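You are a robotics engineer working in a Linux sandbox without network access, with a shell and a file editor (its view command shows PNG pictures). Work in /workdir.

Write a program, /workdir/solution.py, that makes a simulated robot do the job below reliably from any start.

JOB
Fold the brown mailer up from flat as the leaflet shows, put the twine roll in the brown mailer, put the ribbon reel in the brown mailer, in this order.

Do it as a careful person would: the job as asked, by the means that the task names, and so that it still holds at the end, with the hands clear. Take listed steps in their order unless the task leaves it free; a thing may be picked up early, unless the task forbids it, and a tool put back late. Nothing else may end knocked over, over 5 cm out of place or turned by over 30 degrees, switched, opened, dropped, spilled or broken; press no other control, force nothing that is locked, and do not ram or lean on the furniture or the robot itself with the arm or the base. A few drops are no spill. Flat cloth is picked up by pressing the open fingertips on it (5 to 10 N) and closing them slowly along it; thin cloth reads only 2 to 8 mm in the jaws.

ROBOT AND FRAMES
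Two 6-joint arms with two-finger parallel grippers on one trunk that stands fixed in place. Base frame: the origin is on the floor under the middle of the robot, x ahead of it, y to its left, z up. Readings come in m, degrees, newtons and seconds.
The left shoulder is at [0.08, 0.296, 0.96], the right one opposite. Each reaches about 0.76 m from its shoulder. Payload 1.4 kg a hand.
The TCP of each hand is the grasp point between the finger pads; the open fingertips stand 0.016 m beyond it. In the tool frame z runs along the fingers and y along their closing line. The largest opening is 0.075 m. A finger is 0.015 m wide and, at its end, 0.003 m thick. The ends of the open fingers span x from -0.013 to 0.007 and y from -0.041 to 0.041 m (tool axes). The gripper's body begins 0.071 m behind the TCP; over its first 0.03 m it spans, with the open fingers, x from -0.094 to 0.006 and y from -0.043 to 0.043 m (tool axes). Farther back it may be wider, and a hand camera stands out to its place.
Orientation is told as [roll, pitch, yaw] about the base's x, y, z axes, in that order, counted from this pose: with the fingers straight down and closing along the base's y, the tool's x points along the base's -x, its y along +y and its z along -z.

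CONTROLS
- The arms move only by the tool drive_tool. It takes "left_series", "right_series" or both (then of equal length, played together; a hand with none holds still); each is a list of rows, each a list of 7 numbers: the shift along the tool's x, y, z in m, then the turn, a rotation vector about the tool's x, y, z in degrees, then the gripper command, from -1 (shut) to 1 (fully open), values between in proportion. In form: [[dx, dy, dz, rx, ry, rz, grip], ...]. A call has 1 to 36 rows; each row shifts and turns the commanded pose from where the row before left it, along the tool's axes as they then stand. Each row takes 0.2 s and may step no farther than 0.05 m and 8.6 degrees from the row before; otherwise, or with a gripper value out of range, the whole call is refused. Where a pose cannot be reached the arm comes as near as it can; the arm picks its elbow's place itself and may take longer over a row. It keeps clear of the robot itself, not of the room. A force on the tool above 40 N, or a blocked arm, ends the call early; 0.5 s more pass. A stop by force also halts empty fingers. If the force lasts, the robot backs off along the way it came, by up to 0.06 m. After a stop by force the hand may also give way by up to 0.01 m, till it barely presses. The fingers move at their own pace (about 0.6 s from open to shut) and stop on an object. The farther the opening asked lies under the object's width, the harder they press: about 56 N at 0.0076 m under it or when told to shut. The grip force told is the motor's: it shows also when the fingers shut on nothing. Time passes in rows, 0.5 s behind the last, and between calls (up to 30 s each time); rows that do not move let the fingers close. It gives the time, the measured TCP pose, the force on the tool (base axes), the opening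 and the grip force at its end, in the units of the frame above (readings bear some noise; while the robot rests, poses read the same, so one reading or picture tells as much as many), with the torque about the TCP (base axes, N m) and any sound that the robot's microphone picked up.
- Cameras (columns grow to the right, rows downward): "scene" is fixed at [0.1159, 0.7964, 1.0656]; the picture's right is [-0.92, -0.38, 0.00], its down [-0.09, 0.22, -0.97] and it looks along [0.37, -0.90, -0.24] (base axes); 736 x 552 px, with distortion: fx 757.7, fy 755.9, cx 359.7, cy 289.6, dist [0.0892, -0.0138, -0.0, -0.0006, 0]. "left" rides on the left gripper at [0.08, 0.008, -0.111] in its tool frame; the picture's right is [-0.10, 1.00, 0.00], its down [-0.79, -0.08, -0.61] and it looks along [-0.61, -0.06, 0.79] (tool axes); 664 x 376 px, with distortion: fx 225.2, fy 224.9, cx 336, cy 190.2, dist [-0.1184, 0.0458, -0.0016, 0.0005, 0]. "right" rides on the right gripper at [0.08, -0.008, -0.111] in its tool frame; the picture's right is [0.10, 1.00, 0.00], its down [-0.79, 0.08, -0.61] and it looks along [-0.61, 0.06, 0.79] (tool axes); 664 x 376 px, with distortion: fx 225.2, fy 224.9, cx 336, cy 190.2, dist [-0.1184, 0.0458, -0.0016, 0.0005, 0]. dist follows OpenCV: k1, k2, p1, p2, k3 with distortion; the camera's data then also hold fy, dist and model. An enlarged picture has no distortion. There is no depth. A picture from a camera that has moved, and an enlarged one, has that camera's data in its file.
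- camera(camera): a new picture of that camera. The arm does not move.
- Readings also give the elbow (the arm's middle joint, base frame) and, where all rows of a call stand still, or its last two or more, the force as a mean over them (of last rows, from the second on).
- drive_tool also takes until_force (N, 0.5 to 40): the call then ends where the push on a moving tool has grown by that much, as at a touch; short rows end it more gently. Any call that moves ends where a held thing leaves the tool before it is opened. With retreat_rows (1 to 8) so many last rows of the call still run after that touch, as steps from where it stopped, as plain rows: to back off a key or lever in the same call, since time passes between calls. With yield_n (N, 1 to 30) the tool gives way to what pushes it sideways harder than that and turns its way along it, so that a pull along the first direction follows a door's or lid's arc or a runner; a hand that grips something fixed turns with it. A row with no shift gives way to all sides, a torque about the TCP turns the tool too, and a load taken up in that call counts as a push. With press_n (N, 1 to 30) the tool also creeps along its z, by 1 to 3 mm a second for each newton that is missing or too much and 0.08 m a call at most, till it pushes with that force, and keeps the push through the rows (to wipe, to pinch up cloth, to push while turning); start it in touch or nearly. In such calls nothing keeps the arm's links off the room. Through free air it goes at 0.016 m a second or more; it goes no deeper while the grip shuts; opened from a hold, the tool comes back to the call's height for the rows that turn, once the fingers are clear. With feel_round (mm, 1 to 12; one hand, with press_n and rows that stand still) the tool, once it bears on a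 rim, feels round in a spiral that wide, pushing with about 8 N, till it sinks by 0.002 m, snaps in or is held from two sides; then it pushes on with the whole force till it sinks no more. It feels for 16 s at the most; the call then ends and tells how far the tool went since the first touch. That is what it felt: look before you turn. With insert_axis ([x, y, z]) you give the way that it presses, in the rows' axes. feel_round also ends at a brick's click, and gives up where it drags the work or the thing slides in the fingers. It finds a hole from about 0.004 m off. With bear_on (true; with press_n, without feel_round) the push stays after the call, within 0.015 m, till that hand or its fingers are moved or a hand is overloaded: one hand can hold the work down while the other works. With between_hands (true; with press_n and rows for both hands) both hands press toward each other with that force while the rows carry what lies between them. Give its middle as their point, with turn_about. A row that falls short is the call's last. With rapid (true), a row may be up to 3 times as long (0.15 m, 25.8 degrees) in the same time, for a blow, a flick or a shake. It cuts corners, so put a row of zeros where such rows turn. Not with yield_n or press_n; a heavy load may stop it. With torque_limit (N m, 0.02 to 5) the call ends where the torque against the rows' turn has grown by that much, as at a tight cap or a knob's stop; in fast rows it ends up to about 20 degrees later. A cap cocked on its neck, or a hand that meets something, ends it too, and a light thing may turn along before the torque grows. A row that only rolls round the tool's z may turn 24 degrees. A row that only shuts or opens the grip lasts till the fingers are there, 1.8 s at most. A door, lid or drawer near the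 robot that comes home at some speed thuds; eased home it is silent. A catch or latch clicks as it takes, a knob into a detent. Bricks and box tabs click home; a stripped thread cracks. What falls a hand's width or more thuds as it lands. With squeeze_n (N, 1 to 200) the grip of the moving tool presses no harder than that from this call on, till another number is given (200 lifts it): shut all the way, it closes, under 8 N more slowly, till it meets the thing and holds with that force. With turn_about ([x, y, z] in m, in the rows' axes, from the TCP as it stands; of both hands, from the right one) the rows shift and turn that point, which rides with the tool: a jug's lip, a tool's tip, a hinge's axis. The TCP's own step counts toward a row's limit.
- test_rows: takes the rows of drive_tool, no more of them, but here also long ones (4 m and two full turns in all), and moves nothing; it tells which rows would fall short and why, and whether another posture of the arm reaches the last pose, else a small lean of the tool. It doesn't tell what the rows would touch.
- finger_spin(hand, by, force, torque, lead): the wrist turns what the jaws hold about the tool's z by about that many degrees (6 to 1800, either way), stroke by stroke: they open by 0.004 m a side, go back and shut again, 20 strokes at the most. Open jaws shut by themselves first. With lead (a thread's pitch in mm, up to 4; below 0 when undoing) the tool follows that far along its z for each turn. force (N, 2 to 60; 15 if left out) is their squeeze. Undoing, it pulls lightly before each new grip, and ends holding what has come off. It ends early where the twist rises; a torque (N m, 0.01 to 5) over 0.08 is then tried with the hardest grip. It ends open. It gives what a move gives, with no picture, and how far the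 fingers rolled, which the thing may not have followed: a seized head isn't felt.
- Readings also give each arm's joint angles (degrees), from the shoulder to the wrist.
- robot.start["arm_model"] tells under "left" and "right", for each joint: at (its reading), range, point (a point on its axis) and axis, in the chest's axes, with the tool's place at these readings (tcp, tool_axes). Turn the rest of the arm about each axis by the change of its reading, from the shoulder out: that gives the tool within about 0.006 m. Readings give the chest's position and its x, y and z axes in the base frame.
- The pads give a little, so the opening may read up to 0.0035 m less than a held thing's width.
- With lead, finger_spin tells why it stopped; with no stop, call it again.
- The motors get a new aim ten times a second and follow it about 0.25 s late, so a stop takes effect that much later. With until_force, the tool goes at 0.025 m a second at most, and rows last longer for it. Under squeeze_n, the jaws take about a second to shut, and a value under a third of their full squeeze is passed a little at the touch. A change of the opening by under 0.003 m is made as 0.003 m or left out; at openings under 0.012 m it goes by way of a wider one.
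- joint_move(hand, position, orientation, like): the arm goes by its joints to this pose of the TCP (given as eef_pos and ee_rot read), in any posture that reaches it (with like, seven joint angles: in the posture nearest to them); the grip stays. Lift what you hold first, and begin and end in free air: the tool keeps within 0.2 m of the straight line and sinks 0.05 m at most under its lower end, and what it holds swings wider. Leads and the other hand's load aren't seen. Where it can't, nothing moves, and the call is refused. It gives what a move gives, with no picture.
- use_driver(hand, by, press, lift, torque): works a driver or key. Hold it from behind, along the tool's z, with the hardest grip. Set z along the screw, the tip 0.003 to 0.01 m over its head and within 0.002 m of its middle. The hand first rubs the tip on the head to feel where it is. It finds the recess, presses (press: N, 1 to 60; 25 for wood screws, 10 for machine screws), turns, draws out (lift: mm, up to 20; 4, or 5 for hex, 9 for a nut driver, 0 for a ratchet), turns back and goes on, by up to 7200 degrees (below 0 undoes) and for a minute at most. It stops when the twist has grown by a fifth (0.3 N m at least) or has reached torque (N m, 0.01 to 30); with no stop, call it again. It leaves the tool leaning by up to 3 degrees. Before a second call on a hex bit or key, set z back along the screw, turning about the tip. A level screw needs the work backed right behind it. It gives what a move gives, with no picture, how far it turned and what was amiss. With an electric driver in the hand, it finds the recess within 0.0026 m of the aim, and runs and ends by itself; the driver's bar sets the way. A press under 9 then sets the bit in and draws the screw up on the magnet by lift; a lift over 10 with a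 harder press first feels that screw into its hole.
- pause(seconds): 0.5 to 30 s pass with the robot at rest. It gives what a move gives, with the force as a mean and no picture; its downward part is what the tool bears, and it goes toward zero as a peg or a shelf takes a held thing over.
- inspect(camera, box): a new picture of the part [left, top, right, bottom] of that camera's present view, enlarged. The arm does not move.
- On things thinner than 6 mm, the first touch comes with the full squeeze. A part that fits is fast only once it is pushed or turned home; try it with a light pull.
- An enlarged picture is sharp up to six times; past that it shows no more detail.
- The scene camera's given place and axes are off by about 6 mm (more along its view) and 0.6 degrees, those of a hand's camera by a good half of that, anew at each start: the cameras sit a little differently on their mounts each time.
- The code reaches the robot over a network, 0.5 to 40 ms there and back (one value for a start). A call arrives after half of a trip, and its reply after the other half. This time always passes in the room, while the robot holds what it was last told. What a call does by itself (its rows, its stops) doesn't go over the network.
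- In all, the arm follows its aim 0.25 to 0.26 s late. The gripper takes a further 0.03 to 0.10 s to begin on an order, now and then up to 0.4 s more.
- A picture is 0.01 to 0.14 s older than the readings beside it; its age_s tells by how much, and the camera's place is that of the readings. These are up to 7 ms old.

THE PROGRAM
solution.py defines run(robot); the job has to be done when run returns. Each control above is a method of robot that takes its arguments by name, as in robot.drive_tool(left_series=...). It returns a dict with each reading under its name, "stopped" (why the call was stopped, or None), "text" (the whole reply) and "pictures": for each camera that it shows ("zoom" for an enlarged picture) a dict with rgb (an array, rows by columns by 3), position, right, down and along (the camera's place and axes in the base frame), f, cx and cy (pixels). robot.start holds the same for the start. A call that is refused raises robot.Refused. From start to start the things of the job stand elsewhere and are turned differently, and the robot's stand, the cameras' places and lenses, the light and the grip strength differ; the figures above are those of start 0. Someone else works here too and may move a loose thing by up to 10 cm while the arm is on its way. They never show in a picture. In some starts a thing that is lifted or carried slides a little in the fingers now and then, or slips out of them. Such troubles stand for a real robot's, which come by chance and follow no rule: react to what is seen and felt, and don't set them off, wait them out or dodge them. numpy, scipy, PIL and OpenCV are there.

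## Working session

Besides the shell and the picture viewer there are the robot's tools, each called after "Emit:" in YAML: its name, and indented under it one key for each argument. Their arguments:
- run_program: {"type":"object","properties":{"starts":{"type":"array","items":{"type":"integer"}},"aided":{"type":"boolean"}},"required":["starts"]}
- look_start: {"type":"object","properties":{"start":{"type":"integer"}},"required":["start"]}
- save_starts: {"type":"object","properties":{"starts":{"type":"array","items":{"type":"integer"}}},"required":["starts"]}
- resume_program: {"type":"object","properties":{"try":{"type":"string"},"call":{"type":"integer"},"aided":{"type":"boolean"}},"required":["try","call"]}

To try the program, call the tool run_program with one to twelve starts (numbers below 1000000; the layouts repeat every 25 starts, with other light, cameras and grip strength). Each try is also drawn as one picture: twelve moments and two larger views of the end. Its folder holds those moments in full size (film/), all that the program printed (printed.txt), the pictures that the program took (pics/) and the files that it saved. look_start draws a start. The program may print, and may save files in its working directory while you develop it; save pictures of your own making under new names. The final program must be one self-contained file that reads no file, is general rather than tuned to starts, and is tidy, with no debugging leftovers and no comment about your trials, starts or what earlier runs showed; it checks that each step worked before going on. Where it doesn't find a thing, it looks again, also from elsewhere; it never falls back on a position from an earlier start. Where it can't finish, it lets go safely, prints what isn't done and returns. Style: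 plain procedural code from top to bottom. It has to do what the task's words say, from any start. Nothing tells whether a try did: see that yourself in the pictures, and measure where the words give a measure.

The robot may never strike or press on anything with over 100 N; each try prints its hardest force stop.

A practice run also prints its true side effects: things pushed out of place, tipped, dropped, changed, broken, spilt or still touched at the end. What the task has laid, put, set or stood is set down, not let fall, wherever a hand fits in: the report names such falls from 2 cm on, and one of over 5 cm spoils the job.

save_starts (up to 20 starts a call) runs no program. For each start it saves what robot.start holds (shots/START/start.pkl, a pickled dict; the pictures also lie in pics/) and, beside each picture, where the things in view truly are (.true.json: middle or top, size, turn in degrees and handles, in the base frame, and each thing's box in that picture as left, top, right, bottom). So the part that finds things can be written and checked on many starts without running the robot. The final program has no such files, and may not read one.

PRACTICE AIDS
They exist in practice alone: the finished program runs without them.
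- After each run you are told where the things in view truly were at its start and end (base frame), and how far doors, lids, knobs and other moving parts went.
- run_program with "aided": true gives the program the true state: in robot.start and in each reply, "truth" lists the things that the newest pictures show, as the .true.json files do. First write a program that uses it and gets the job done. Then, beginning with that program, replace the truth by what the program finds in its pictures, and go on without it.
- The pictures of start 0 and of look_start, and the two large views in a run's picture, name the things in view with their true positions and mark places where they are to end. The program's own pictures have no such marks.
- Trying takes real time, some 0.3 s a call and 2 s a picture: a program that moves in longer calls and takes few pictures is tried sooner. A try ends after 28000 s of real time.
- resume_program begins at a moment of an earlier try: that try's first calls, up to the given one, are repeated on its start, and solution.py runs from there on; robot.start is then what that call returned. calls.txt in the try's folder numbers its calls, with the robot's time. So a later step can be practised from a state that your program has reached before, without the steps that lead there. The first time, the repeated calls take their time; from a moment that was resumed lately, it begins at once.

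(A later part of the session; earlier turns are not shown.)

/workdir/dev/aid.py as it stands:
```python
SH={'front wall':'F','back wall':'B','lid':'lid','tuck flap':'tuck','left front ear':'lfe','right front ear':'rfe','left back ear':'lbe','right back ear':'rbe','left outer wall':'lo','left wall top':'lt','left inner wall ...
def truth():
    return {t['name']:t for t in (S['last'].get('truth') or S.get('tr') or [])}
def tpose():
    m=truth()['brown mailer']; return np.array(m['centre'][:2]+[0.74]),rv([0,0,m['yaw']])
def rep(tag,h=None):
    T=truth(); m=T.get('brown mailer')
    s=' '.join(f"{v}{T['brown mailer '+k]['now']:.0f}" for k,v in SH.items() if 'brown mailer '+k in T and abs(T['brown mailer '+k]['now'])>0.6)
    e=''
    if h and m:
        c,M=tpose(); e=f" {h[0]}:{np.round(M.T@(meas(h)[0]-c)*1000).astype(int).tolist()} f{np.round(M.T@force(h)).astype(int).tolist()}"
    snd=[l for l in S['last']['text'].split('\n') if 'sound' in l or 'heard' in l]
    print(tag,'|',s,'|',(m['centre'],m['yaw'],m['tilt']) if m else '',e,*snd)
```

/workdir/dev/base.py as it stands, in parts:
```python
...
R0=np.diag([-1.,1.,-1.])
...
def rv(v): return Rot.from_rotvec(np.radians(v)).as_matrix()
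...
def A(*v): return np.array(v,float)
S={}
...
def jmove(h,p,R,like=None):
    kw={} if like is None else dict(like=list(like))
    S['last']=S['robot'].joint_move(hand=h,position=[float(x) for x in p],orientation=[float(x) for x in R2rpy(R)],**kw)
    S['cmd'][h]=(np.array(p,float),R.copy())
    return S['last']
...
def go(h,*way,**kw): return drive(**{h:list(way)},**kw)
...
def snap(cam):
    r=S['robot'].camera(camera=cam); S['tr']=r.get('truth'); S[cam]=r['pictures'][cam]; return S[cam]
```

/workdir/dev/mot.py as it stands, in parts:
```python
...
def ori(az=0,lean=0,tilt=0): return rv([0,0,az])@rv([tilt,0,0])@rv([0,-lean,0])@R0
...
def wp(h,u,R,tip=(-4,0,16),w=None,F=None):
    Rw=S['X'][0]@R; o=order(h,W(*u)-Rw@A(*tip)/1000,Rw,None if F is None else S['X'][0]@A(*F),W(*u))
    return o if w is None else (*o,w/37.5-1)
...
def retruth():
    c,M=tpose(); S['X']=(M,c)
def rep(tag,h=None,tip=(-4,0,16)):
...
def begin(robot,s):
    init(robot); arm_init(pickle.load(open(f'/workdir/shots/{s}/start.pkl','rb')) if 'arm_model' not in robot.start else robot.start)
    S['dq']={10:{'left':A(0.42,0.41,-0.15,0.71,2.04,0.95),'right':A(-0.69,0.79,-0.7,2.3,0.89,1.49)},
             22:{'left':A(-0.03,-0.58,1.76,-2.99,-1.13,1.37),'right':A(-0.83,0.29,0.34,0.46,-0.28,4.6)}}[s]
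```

```bash
cd /workdir; tail -6 runs/024_start22/calls.txt; cat > dev/e14.py <<'E'
def onwall(th,r): return (-51.5-r*np.cos(np.radians(th)),1.5+r*np.sin(np.radians(th)))
def run(robot):
    begin(robot,22); S['X']=(rv([0,0,-50]),A(.396,-.056,.74))
    p,R=S['cmd']['left']; go('left',(p+[0,0,.1],R,1)); 
    jmove('left',A(.3,.25,.95),R0)
    h='right'; u=26; RR=ori(0,0,25); tip=(-4,3,16)
    jmove(h,*wp(h,(u,-130,110),RR,tip)); snap(h); retruth(); rep('start')
    RL=ori(-10,20,-15); tl=(1,0,16)
    jmove('left',*wp('left',(-30,42,80),RL,tl))
    go('left',wp('left',(-30,42,10),RL,tl,0),still=1)
    go('left',wp('left',(-30,42,3),RL,tl,F=(0,0,-2)),step=.004)
    go('left',wp('left',(-30,42,3),RL,tl,F=(0,0,-15)),step=.008,still=1); rep('Lpress','left',tl)
    def w(th,T,r=40):
        c,s=np.cos(np.radians(th)),np.sin(np.radians(th)); v,z=onwall(th,r)
        return wp(h,(u,v-1.5*s,z-1.5*c),RR,tip,0,F=(0,T*s,T*c))
    def to(tag,*a): go(h,*a,still=1); rep(tag,h,tip)
    go(h,wp(h,(u,-110,35),RR,tip,0))
    to('90',w(55,0),w(70,1),w(90,3))
    to('130',w(110,3),w(130,3))
    to('free',w(110,1),w(90,0),w(60,0))
    to('155',w(90,1),w(110,3),w(130,3),w(155,3))
    to('free',w(130,1),w(110,0),w(90,0),w(70,0))
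    to('175',w(90,1),w(110,3),w(130,3),w(155,3),w(175,4))
    to('175 12N',w(175,12))
    to('free',w(175,3),w(130,1),w(110,0),w(90,0),w(70,0))
    go(h,wp(h,(u,-75,80),RR,tip),wp(h,(u,-30,80),ori(),tip))
    RR=ori(0,0,0)
    go(h,wp(h,(u,-15,40),RR,tip))
    for v in (-50,-60,-75,-90):
        to(f'back {v}',wp(h,(u,v,36),RR,tip)); to('  free',wp(h,(u,-25,40),RR,tip))
    go(h,wp(h,(u,-30,80),RR,tip),wp(h,(u,-110,80),RR,tip),wp(h,(u,-120,30),RR,tip)); RR=ori(0,0,25)
    to('90',w(45,0),w(70,1),w(90,1)); to('free',w(60,0))
    to('110',w(90,1),w(110,2)); to('free',w(90,0),w(60,0))
    snap(h)
E
cat dev/base.py dev/kin.py dev/aid.py dev/mot.py dev/e14.py > solution.py
```

```text
42 78.2 s drive_tool
43 79.9 s drive_tool
44 85.7 s drive_tool
45 87.2 s drive_tool
46 88.9 s drive_tool
47 90.7 s drive_tool
```

Emit:
resume_program:
  try: "024_start22"
  call: 45
  aided: true

```text
start 22: the program ran to its end; ended at 130 s after 33 calls; force stops 1, the hardest at 40 N; side effects: box back is still touched; picture: runs/025_start22/film.png
truly, at the start (base frame, m): brown mailer middle [0.383, -0.053, 0.741], turned -93.0 degrees; twine roll middle [0.455, 0.226, 0.759], turned -44.0 degrees; brown mailer inside top [0.387, -0.053, 0.743], turned -93.0 degrees; ribbon reel middle [0.495, -0.304, 0.75], turned -11.0 degrees; wooden tray middle [0.465, 0.495, 0.754], turned -90.0 degrees; brown mailer right inner wall middle [0.373, -0.227, 0.741], turned to -0.0 degrees (shut 90.0, open 0.0); brown mailer right wall top middle [0.375, -0.198, 0.741], turned to -0.0 degrees (shut 90.0, open 0.0); brown mailer left inner wall middle [0.392, 0.121, 0.741], turned to -0.0 degrees (shut 90.0, open 0.0); brown mailer right outer wall middle [0.376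, -0.168, 0.741], turned to -0.0 degrees (shut 90.0, open 0.0); brown mailer right front ear middle [0.3, -0.156, 0.741], turned to -0.0 degrees (shut 90.0, open 0.0)
truly, at the end (base frame, m): brown mailer middle [0.399, -0.051, 0.742], turned -49.0 degrees; twine roll middle [0.455, 0.226, 0.759], turned -44.0 degrees; brown mailer inside top [0.402, -0.048, 0.743], turned -49.0 degrees; ribbon reel middle [0.495, -0.304, 0.75], turned -11.0 degrees; brown mailer front wall middle [0.357, -0.087, 0.768], turned to 80.9 degrees (shut 90.0, open 0.0); brown mailer back wall middle [0.458, 0.0, 0.741], turned to 0.4 degrees (shut 90.0, open 0.0); brown mailer left back ear middle [0.387, 0.081, 0.742], turned to 0.4 degrees (shut 90.0, open 0.0); brown mailer right front ear middle [0.425, -0.17, 0.767], turned to -7.1 degrees (shut 90.0, open 0.0); brown mailer left outer wall middle [0.324, 0.036, 0.742], turned to 0.3 degrees (shut 90.0, open 0.0); brown mailer lid middle [0.516, 0.05, 0.742], turned to -0.0 degrees (shut 90.0, open 0.0); brown mailer left lid wing middle [0.454, 0.124, 0.742], turned to 0.1 degrees (shut 90.0, open 0.0); brown mailer left wall top middle [0.304, 0.059, 0.742], turned to 0.0 degrees (shut 90.0, open 0.0); brown mailer right outer wall middle [0.474, -0.138, 0.742], turned to 0.1 degrees (shut 90.0, open 0.0); brown mailer left front ear middle [0.285, -0.008, 0.767], turned to -7.1 degrees (shut 90.0, open 0.0); brown mailer right back ear middle [0.527, -0.082, 0.742], turned to 0.0 degrees (shut 90.0, open 0.0); brown mailer left inner wall middle [0.285, 0.081, 0.742], turned to -0.0 degrees (shut 90.0, open 0.0)
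truly, parts that move: brown mailer right inner wall turns from 90 (shut) to 0 (open) degrees: -0 at the start, -0 to -0 on the way, -0 at the end; brown mailer right wall top turns from 90 (shut) to 0 (open) degrees: -0 at the start, -0.2 to -0 on the way, 0 at the end; brown mailer left inner wall turns from 90 (shut) to 0 (open) degrees: -0 at the start, -0 to -0 on the way, -0 at the end; brown mailer right outer wall turns from 90 (shut) to 0 (open) degrees: -0 at the start, -0 to 0.4 on the way, 0.1 at the end; brown mailer right front ear turns from 90 (shut) to 0 (open) degrees: -0 at the start, -20.2 to 0.1 on the way, -7.1 at the end; brown mailer front wall turns from 90 (shut) to 0 (open) degrees: 11.2 at the start, 11.1 to 147 on the way, 80.9 at the end; brown mailer left front ear turns from 90 (shut) to 0 (open) degrees: 0.3 at the start, -20.2 to 0.3 on the way, -7.1 at the end; brown mailer left outer wall turns from 90 (shut) to 0 (open) degrees: 0.4 at the start, 0 to 1.1 on the way, 0.3 at the end
start | F61 |  
Lpress | F61 | M[0,-4,1] y1 t0  l:[-31,50,0] f[1,0,14]
90 | F100 B3 | M[0,-4,3] y1 t3  r:[26,-48,45] f[0,-4,0]
130 | F127 | M[0,-4,0] y1 t0  r:[26,-33,32] f[-1,-6,4]
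free | F67 | M[0,-4,1] y1 t0  r:[27,-75,33] f[-2,-4,1]
155 | F139 lfe-4 rfe-4 | M[0,-4,0] y1 t0  r:[26,-29,24] f[1,-10,12]
free | F74 | M[0,-4,1] y1 t0  r:[24,-69,36] f[0,0,0]
175 | F143 lfe-9 rfe-9 | M[0,-4,0] y1 t0  r:[25,-24,23] f[1,-16,22]
175 12N | F147 lfe-20 rfe-20 | M[0,-4,0] y1 t0  r:[24,-24,20] f[2,-10,27]
free | F81 lfe-8 rfe-8 | M[0,-4,1] y1 t0  r:[24,-67,37] f[0,2,-1]
back -50 | F81 lfe-8 rfe-8 | M[0,-4,1] y1 t0  r:[25,-50,35] f[0,3,1]
  free | F81 lfe-8 rfe-8 | M[0,-4,1] y1 t0  r:[27,-23,42] f[-1,-2,1]
back -60 | F77 lfe-8 rfe-8 | M[0,-4,1] y1 t0  r:[23,-59,34] f[0,3,0]
  free | F77 lfe-8 rfe-8 | M[0,-4,1] y1 t0  r:[26,-25,40] f[0,-2,2]
back -75 | F64 lfe-8 rfe-8 | M[0,-4,1] y1 t0  r:[25,-69,36] f[1,3,0]
  free | F64 lfe-8 rfe-8 | M[0,-4,1] y1 t0  r:[25,-23,40] f[-1,-7,2]
back -90 | F51 lfe-7 rfe-7 | M[0,-4,0] y1 t0  r:[25,-81,36] f[1,8,-1]
  free | F64 lfe-7 rfe-7 | M[0,-4,1] y1 t0  r:[27,-24,42] f[0,-2,0]
90 | F92 B2 lfe-7 rfe-7 | M[0,-4,3] y1 t2  r:[27,-54,41] f[-1,-4,1]
free | F81 lfe-7 rfe-7 | M[0,-4,1] y1 t1  r:[25,-73,34] f[1,2,-1]
110 | F113 B2 lfe-7 rfe-7 | M[0,-4,2] y1 t2  r:[27,-40,40] f[0,-7,3]
free | F81 lfe-7 rfe-7 | M[0,-4,1] y1 t0  r:[25,-75,33] f[1,2,-2]
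```

```bash
cd /workdir; python3 - <<'E'
s=open('dev/e14.py').read()
s=s[:s.index("    to('90',w(55,0)")]+'''    go(h,w(55,0),w(70,1),w(90,3))
    def over(): to('over',w(90,1),w(110,3),w(130,3),w(147,3))
    def free(): to('   free',w(130,1),w(110,0),w(90,0),w(70,0),w(60,0))
    over(); free()
    for i in range(3): over(); free()
    for n in (1,1,4):
        over()
        for i in range(n): S['last']=robot.pause(seconds=30)
        rep(f'held {n}'); free()
    for i in range(4): S['last']=robot.pause(seconds=30); rep('wait')
'''
open('dev/e15.py','w').write(s)
E
cat dev/base.py dev/kin.py dev/aid.py dev/mot.py dev/e15.py > solution.py
```

```text
(no output)
```

Emit:
resume_program:
  try: "024_start22"
  call: 45
  aided: true

```text
start 22: the program ran to its end; ended at 429 s after 34 calls; force stops 0; side effects: box is still touched; box back is still touched; picture: runs/026_start22/film.png
truly, at the start (base frame, m): brown mailer middle [0.383, -0.053, 0.741], turned -93.0 degrees; twine roll middle [0.455, 0.226, 0.759], turned -44.0 degrees; brown mailer inside top [0.387, -0.053, 0.743], turned -93.0 degrees; ribbon reel middle [0.495, -0.304, 0.75], turned -11.0 degrees; wooden tray middle [0.465, 0.495, 0.754], turned -90.0 degrees; brown mailer right inner wall middle [0.373, -0.227, 0.741], turned to -0.0 degrees (shut 90.0, open 0.0); brown mailer right wall top middle [0.375, -0.198, 0.741], turned to -0.0 degrees (shut 90.0, open 0.0); brown mailer left inner wall middle [0.392, 0.121, 0.741], turned to -0.0 degrees (shut 90.0, open 0.0); brown mailer right outer wall middle [0.376, -0.168, 0.741], turned to -0.0 degrees (shut 90.0, open 0.0); brown mailer right front ear middle [0.3, -0.156, 0.741], turned to -0.0 degrees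 (shut 90.0, open 0.0)
truly, at the end (base frame, m): brown mailer middle [0.402, -0.049, 0.742], turned -48.0 degrees; twine roll middle [0.455, 0.226, 0.759], turned -44.0 degrees; brown mailer inside top [0.405, -0.046, 0.743], turned -48.0 degrees; ribbon reel middle [0.495, -0.304, 0.75], turned -11.0 degrees; brown mailer front wall middle [0.361, -0.086, 0.768], turned to 82.4 degrees (shut 90.0, open 0.0); brown mailer back wall middle [0.46, 0.004, 0.741], turned to 0.1 degrees (shut 90.0, open 0.0); brown mailer left back ear middle [0.386, 0.082, 0.742], turned to 0.3 degrees (shut 90.0, open 0.0); brown mailer right front ear middle [0.434, -0.165, 0.766], turned to -0.7 degrees (shut 90.0, open 0.0); brown mailer left outer wall middle [0.325, 0.036, 0.742], turned to 0.2 degrees (shut 90.0, open 0.0); brown mailer lid middle [0.516, 0.055, 0.742], turned to -0.0 degrees (shut 90.0, open 0.0); brown mailer left lid wing middle [0.452, 0.127, 0.742], turned to 0.1 degrees (shut 90.0, open 0.0); brown mailer left wall top middle [0.304, 0.058, 0.742], turned to -0.1 degrees (shut 90.0, open 0.0); brown mailer left front ear middle [0.289, -0.007, 0.766], turned to -0.7 degrees (shut 90.0, open 0.0); brown mailer right outer wall middle [0.479, -0.134, 0.742], turned to 0.1 degrees (shut 90.0, open 0.0); brown mailer left inner wall middle [0.285, 0.079, 0.742], turned to -0.1 degrees (shut 90.0, open 0.0); brown mailer right back ear middle [0.531, -0.077, 0.742], turned to 0.1 degrees (shut 90.0, open 0.0)
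truly, parts that move: brown mailer right inner wall turns from 90 (shut) to 0 (open) degrees: -0 at the start, -0 to -0 on the way, -0 at the end; brown mailer right wall top turns from 90 (shut) to 0 (open) degrees: -0 at the start, -0.2 to -0 on the way, -0.2 at the end; brown mailer left inner wall turns from 90 (shut) to 0 (open) degrees: -0 at the start, -0.1 to -0 on the way, -0.1 at the end; brown mailer right outer wall turns from 90 (shut) to 0 (open) degrees: -0 at the start, -0 to 0.4 on the way, 0.1 at the end; brown mailer right front ear turns from 90 (shut) to 0 (open) degrees: -0 at the start, -8 to 0.1 on the way, -0.7 at the end; brown mailer front wall turns from 90 (shut) to 0 (open) degrees: 60.7 at the start, 60.6 to 138.5 on the way, 82.4 at the end; brown mailer left front ear turns from 90 (shut) to 0 (open) degrees: 0.3 at the start, -8 to 0.3 on the way, -0.7 at the end; brown mailer left outer wall turns from 90 (shut) to 0 (open) degrees: 0.9 at the start, 0.1 to 0.9 on the way, 0.2 at the end
start | F61 |  
Lpress | F61 | M[0,-4,1] y1 t0  l:[-33,46,0] f[2,1,15]
over | F137 lfe-4 rfe-4 | M[0,-4,0] y1 t0  r:[25,-29,27] f[0,-6,7]
   free | F70 | M[0,-4,1] y1 t0  r:[27,-74,34] f[0,2,0]
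over | F138 lfe-6 rfe-6 | M[0,-4,0] y1 t0  r:[26,-29,25] f[0,-6,8]
   free | F73 | M[0,-4,1] y1 t0  r:[25,-74,35] f[0,6,-3]
over | F138 lfe-6 rfe-6 | M[0,-4,0] y1 t0  r:[25,-27,28] f[0,-6,6]
   free | F76 | M[0,-4,1] y1 t0  r:[25,-74,34] f[0,2,0]
over | F137 lfe-5 rfe-5 | M[0,-4,0] y1 t0  r:[27,-28,27] f[2,-6,6]
   free | F77 | M[0,-4,1] y1 t0  r:[27,-73,34] f[-1,2,0]
over | F137 lfe-5 rfe-5 | M[0,-4,0] y1 t0  r:[28,-28,27] f[1,-6,6]
held 1 | F138 lfe-6 rfe-6 | M[1,-3,0] y1 t0 
   free | F82 | M[1,-3,1] y1 t0  r:[27,-74,34] f[0,1,-1]
over | F138 lfe-6 rfe-6 | M[1,-3,0] y1 t0  r:[28,-25,28] f[1,-8,7]
held 1 | F138 lfe-8 rfe-8 | M[0,-3,0] y2 t0 
   free | F82 | M[0,-3,1] y2 t0  r:[26,-74,33] f[0,1,0]
over | F138 lfe-6 rfe-6 | M[1,-2,0] y2 t0  r:[28,-25,27] f[1,-6,6]
held 4 | F138 lfe-7 rfe-7 | M[1,-1,0] y2 t0 
   free | F82 | M[1,-1,1] y2 t0  r:[26,-74,35] f[0,2,-1]
wait | F82 | M[1,-1,1] y2 t0 
wait | F82 | M[1,-1,1] y2 t0 
wait | F82 | M[1,-1,1] y2 t0 
wait | F82 | M[1,-1,1] y2 t0
```

```bash
cd /workdir; ls; ls dev; wc -l dev/*.py; cat dev/base.py dev/kin.py dev/aid.py dev/mot.py
```

```text
dev
pics
runs
shots
solution.py
start0
tmp
aid.py
base.py
dbg.py
e1.py
e10.py
e11.py
e12.py
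e13.py
e14.py
e15.py
e2.py
e3.py
e4.py
e5.py
e6.py
e7.py
e8.py
e9.py
kin.py
mot.py
vis.py
   13 dev/aid.py
   65 dev/base.py
   13 dev/dbg.py
   10 dev/e1.py
   18 dev/e10.py
   24 dev/e11.py
   35 dev/e12.py
   19 dev/e13.py
   34 dev/e14.py
   27 dev/e15.py
   34 dev/e2.py
   22 dev/e3.py
   26 dev/e4.py
   26 dev/e5.py
   34 dev/e6.py
   15 dev/e7.py
   26 dev/e8.py
   22 dev/e9.py
   32 dev/kin.py
   42 dev/mot.py
  155 dev/vis.py
  692 total
import numpy as np, cv2, pickle
from scipy.spatial.transform import Rotation as Rot
R0=np.diag([-1.,1.,-1.])
def rpy2R(r): return Rot.from_euler('xyz',r,degrees=True).as_matrix()@R0
def R2rpy(R): return Rot.from_matrix(R@R0).as_euler('xyz',degrees=True)
def rv(v): return Rot.from_rotvec(np.radians(v)).as_matrix()
def torv(R): return np.degrees(Rot.from_matrix(R).as_rotvec())
def A(*v): return np.array(v,float)
S={}
def init(robot):
    S['robot']=robot; S['last']=robot.start; S['cmd']={}; S['grip']={}
    for h in ('left','right'):
        S['cmd'][h]=meas(h); S['grip'][h]=robot.start[h+'_width']/0.0375-1
        S['grip'][h]=float(np.clip(S['grip'][h],-1,1))
def meas(h):
    r=S['last']; return np.array(r[h+'_eef_pos']),rpy2R(r[h+'_ee_rot'])
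def force(h): return np.array(S['last'].get(h+'_mean force',S['last'][h+'_ft_force']))
def jmove(h,p,R,like=None):
    kw={} if like is None else dict(like=list(like))
    S['last']=S['robot'].joint_move(hand=h,position=[float(x) for x in p],orientation=[float(x) for x in R2rpy(R)],**kw)
    S['cmd'][h]=(np.array(p,float),R.copy())
    return S['last']
def rows(h,way,step=0.03,turn=8):
    p,R=S['cmd'][h]; out=[]
    for w in way:
        q,Q=np.array(w[0],float),w[1]
        if len(w)>2: S['grip'][h]=w[2]
        d=torv(R.T@Q); n=int(max(1,np.ceil(np.linalg.norm(q-p)/step-1e-6),np.ceil(np.linalg.norm(d)/turn-1e-6)))
        dp=(q-p)/n
        for i in range(n):
            out.append([float(x) for x in (*(R.T@dp),*(d/n),S['grip'][h])]); R=R@rv(d/n)
        p,R=q,Q
    S['cmd'][h]=(p,R)
    return out
def drive(left=None,right=None,step=0.03,turn=8,still=0,**kw):
    ser={h:rows(h,w,step,turn) for h,w in (('left',left),('right',right)) if w is not None}
    n=max(len(s) for s in ser.values())+still
    for h,s in ser.items(): s+=[[0,0,0,0,0,0,S['grip'][h]]]*(n-len(s))
    for i in range(0,n,36):
        r=S['last']=S['robot'].drive_tool(**{h+'_series':s[i:i+36] for h,s in ser.items()},**kw)
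        if r['stopped']:
            print("STOP",r["stopped"][:300])
            for h in ser: S['cmd'][h]=meas(h)
            break
        if 'short by' in r['text']:
            print('SHORT',[l for l in r['text'].split('\n') if 'short by' in l][0][:200]); raise SystemExit
    return r
def go(h,*way,**kw): return drive(**{h:list(way)},**kw)
def grip(h,g,**kw): return go(h,(*S['cmd'][h],g),**kw)
def project(pic,P):
    P=np.atleast_2d(P)-pic['position']; z=P@pic['along']; x=P@pic['right']/z; y=P@pic['down']/z
    if 'dist' in pic:
        k1,k2,p1,p2,k3=pic['dist']; r2=x*x+y*y; g=1+k1*r2+k2*r2*r2
        x,y=x*g+2*p1*x*y+p2*(r2+2*x*x),y*g+p1*(r2+2*y*y)+2*p2*x*y
    return np.stack([pic['f']*x+pic['cx'],pic.get('fy',pic['f'])*y+pic['cy']],1)
def zoom(cam,P,rad):
    pic=S['robot'].start['pictures'][cam] if cam=='scene' and 'scene' not in S else S[cam]
    c=project(pic,P)[0]; w=rad*pic['f']/((np.array(P)-pic['position'])@pic['along'])
    H,W=pic['rgb'].shape[:2]; h=w*H/W
    c=np.clip(c,[w,h],[W-w,H-h])
    r=S['robot'].inspect(camera=cam,box=[int(c[0]-w),int(c[1]-h),int(c[0]+w),int(c[1]+h)])
    S['tr']=r.get('truth')
    return r['pictures']['zoom']
def snap(cam):
    r=S['robot'].camera(camera=cam); S['tr']=r.get('truth'); S[cam]=r['pictures'][cam]; return S[cam]
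JJ=[0,1,3,4,5,6]
def arm_init(start):
    S['arm']={}
    C=np.array(start['chest axes']).T; c=np.array(start['chest position'])
    for h,m in start['arm_model'].items():
        ax=np.array(m['axis'])[JJ]@C.T; ax/=np.linalg.norm(ax,axis=1)[:,None]
        S['arm'][h]=dict(at=np.array(m['at'])[JJ],rng=np.array(m['range'])[JJ],pt=np.array(m['point'])[JJ]@C.T+c,ax=ax,
            p=C@np.array(m['tcp'])+c,R=Rot.from_matrix(C@np.array(m['tool_axes']).T).as_matrix())
def fk(h,q,full=False):
    m=S['arm'][h]; R=np.eye(3); t=np.zeros(3); pts=[]; axs=[]
    for a,p,d in zip(m['ax'],m['pt'],np.radians(q-m['at'])):
        pts.append(R@p+t); axs.append(R@a)
        Q=cv2.Rodrigues(a*d)[0]; t=t+R@(p-Q@p); R=R@Q
    if full: return R@m['p']+t,R@m['R'],np.array(pts),np.array(axs)
    return R@m['p']+t,R@m['R']
def ik(h,p,R,q0=None):
    m=S['arm'][h]; s=1 if h=='right' else -1
    if q0 is None:
        az=np.degrees(np.arctan2(p[1]-m['pt'][0][1],p[0]-m['pt'][0][0]))
        q0=A(s*az,40,90,50,90,0); Rq=fk(h,q0)[1]; d=Rq.T@R
        q0[5]=np.degrees(np.arctan2(d[1,0]-d[0,1],d[0,0]+d[1,1]))*s
    q=np.array(q0,float)
    for i in range(40):
        P,Q,pts,axs=fk(h,q,True)
        e=np.r_[p-P,0.2*cv2.Rodrigues(R@Q.T)[0].ravel()]
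        if np.linalg.norm(e)<1e-4: break
        J=np.vstack([np.cross(axs,P-pts).T,0.2*axs.T])
        dq=np.degrees(J.T@np.linalg.solve(J@J.T+1e-4*np.eye(6),e)); q+=dq*min(1,25/np.abs(dq).max())
    q=(q+180)%360-180
    mar=np.minimum(q-m['rng'][:,0],m['rng'][:,1]-q)
    return q,(mar.min() if np.linalg.norm(e)<1e-3 else -99)
def joints(h): return np.array(S['last'][h+'_joint angles'])[JJ]
SH={'front wall':'F','back wall':'B','lid':'lid','tuck flap':'tuck','left front ear':'lfe','right front ear':'rfe','left back ear':'lbe','right back ear':'rbe','left outer wall':'lo','left wall top':'lt','left inner wall':'li','right outer wall':'ro','right wall top':'rt','right inner wall':'ri','left lid wing':'lw','right lid wing':'rw'}
def truth():
    return {t['name']:t for t in (S['last'].get('truth') or S.get('tr') or [])}
def tpose():
    m=truth()['brown mailer']; return np.array(m['centre'][:2]+[0.74]),rv([0,0,m['yaw']])
def rep(tag,h=None):
    T=truth(); m=T.get('brown mailer')
    s=' '.join(f"{v}{T['brown mailer '+k]['now']:.0f}" for k,v in SH.items() if 'brown mailer '+k in T and abs(T['brown mailer '+k]['now'])>0.6)
    e=''
    if h and m:
        c,M=tpose(); e=f" {h[0]}:{np.round(M.T@(meas(h)[0]-c)*1000).astype(int).tolist()} f{np.round(M.T@force(h)).astype(int).tolist()}"
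    snd=[l for l in S['last']['text'].split('\n') if 'sound' in l or 'heard' in l]
    print(tag,'|',s,'|',(m['centre'],m['yaw'],m['tilt']) if m else '',e,*snd)
KJ=A(80,80,80,10,10,10)
LOG=[]
def ori(az=0,lean=0,tilt=0): return rv([0,0,az])@rv([tilt,0,0])@rv([0,-lean,0])@R0
def shift(h,q,pose,sign):
    p0,Q0=fk(h,q); p1,Q1=fk(h,q+sign*S['dq'][h])
    return pose[0]+p1-p0,Q1@Q0.T@pose[1]
def here(h): return shift(h,joints(h),meas(h),1)
def order(h,p,R,F=None,pt=None):
    q,m=ik(h,p,R)
    if m<1: print('  !! reach',h,np.round(q),round(m))
    dq=-S['dq'][h]
    P,Q,pts,axs=fk(h,q,True)
    if F is not None: dq=dq+np.degrees(np.cross(axs,pt-pts)@F/KJ)
    p1,Q1=fk(h,q+dq)
    return p+p1-P,Q1@Q.T@R
def W(*u): return S['X'][1]+S['X'][0]@A(*u)/1000
def U(p): return S['X'][0].T@(p-S['X'][1])*1000
def wp(h,u,R,tip=(-4,0,16),w=None,F=None):
    Rw=S['X'][0]@R; o=order(h,W(*u)-Rw@A(*tip)/1000,Rw,None if F is None else S['X'][0]@A(*F),W(*u))
    return o if w is None else (*o,w/37.5-1)
def at(h,tip=(-4,0,16)):
    p,R=here(h); return U(p+R@A(*tip)/1000)
def logq(h):
    q=joints(h); qc=ik(h,*S['cmd'][h],q)[0]; qm=ik(h,*meas(h),q)[0]
    LOG.append((h,qc,qm,force(h)))
def retruth():
    c,M=tpose(); S['X']=(M,c)
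def rep(tag,h=None,tip=(-4,0,16)):
    T=truth(); m=T.get('brown mailer')
    s=' '.join(f"{v}{T['brown mailer '+k]['now']:.0f}" for k,v in SH.items() if 'brown mailer '+k in T and abs(T['brown mailer '+k]['now'])>1.4)
    e=''
    if h: e=f" {h[0]}:{np.round(at(h,tip)).astype(int).tolist()} f{np.round(S['X'][0].T@force(h)).astype(int).tolist()}".replace(', ',',')
    snd=[l for l in S['last']['text'].split('\n') if 'sound' in l or 'heard' in l or 'short' in l]
    ms=''
    if m:
        d=np.round(U(A(*m['centre']))-[0,0,1.5]).astype(int); dy=(m['yaw']-torv(S['X'][0])[2]+180)%360-180
        if np.abs(d).max()>1 or abs(dy)>1 or m['tilt']: ms=f"M{d.tolist()} y{dy:.0f} t{m['tilt']}".replace(', ',',')
    print(tag,'|',s,'|',ms,e,*snd)
def begin(robot,s):
    init(robot); arm_init(pickle.load(open(f'/workdir/shots/{s}/start.pkl','rb')) if 'arm_model' not in robot.start else robot.start)
    S['dq']={10:{'left':A(0.42,0.41,-0.15,0.71,2.04,0.95),'right':A(-0.69,0.79,-0.7,2.3,0.89,1.49)},
             22:{'left':A(-0.03,-0.58,1.76,-2.99,-1.13,1.37),'right':A(-0.83,0.29,0.34,0.46,-0.28,4.6)}}[s]
```

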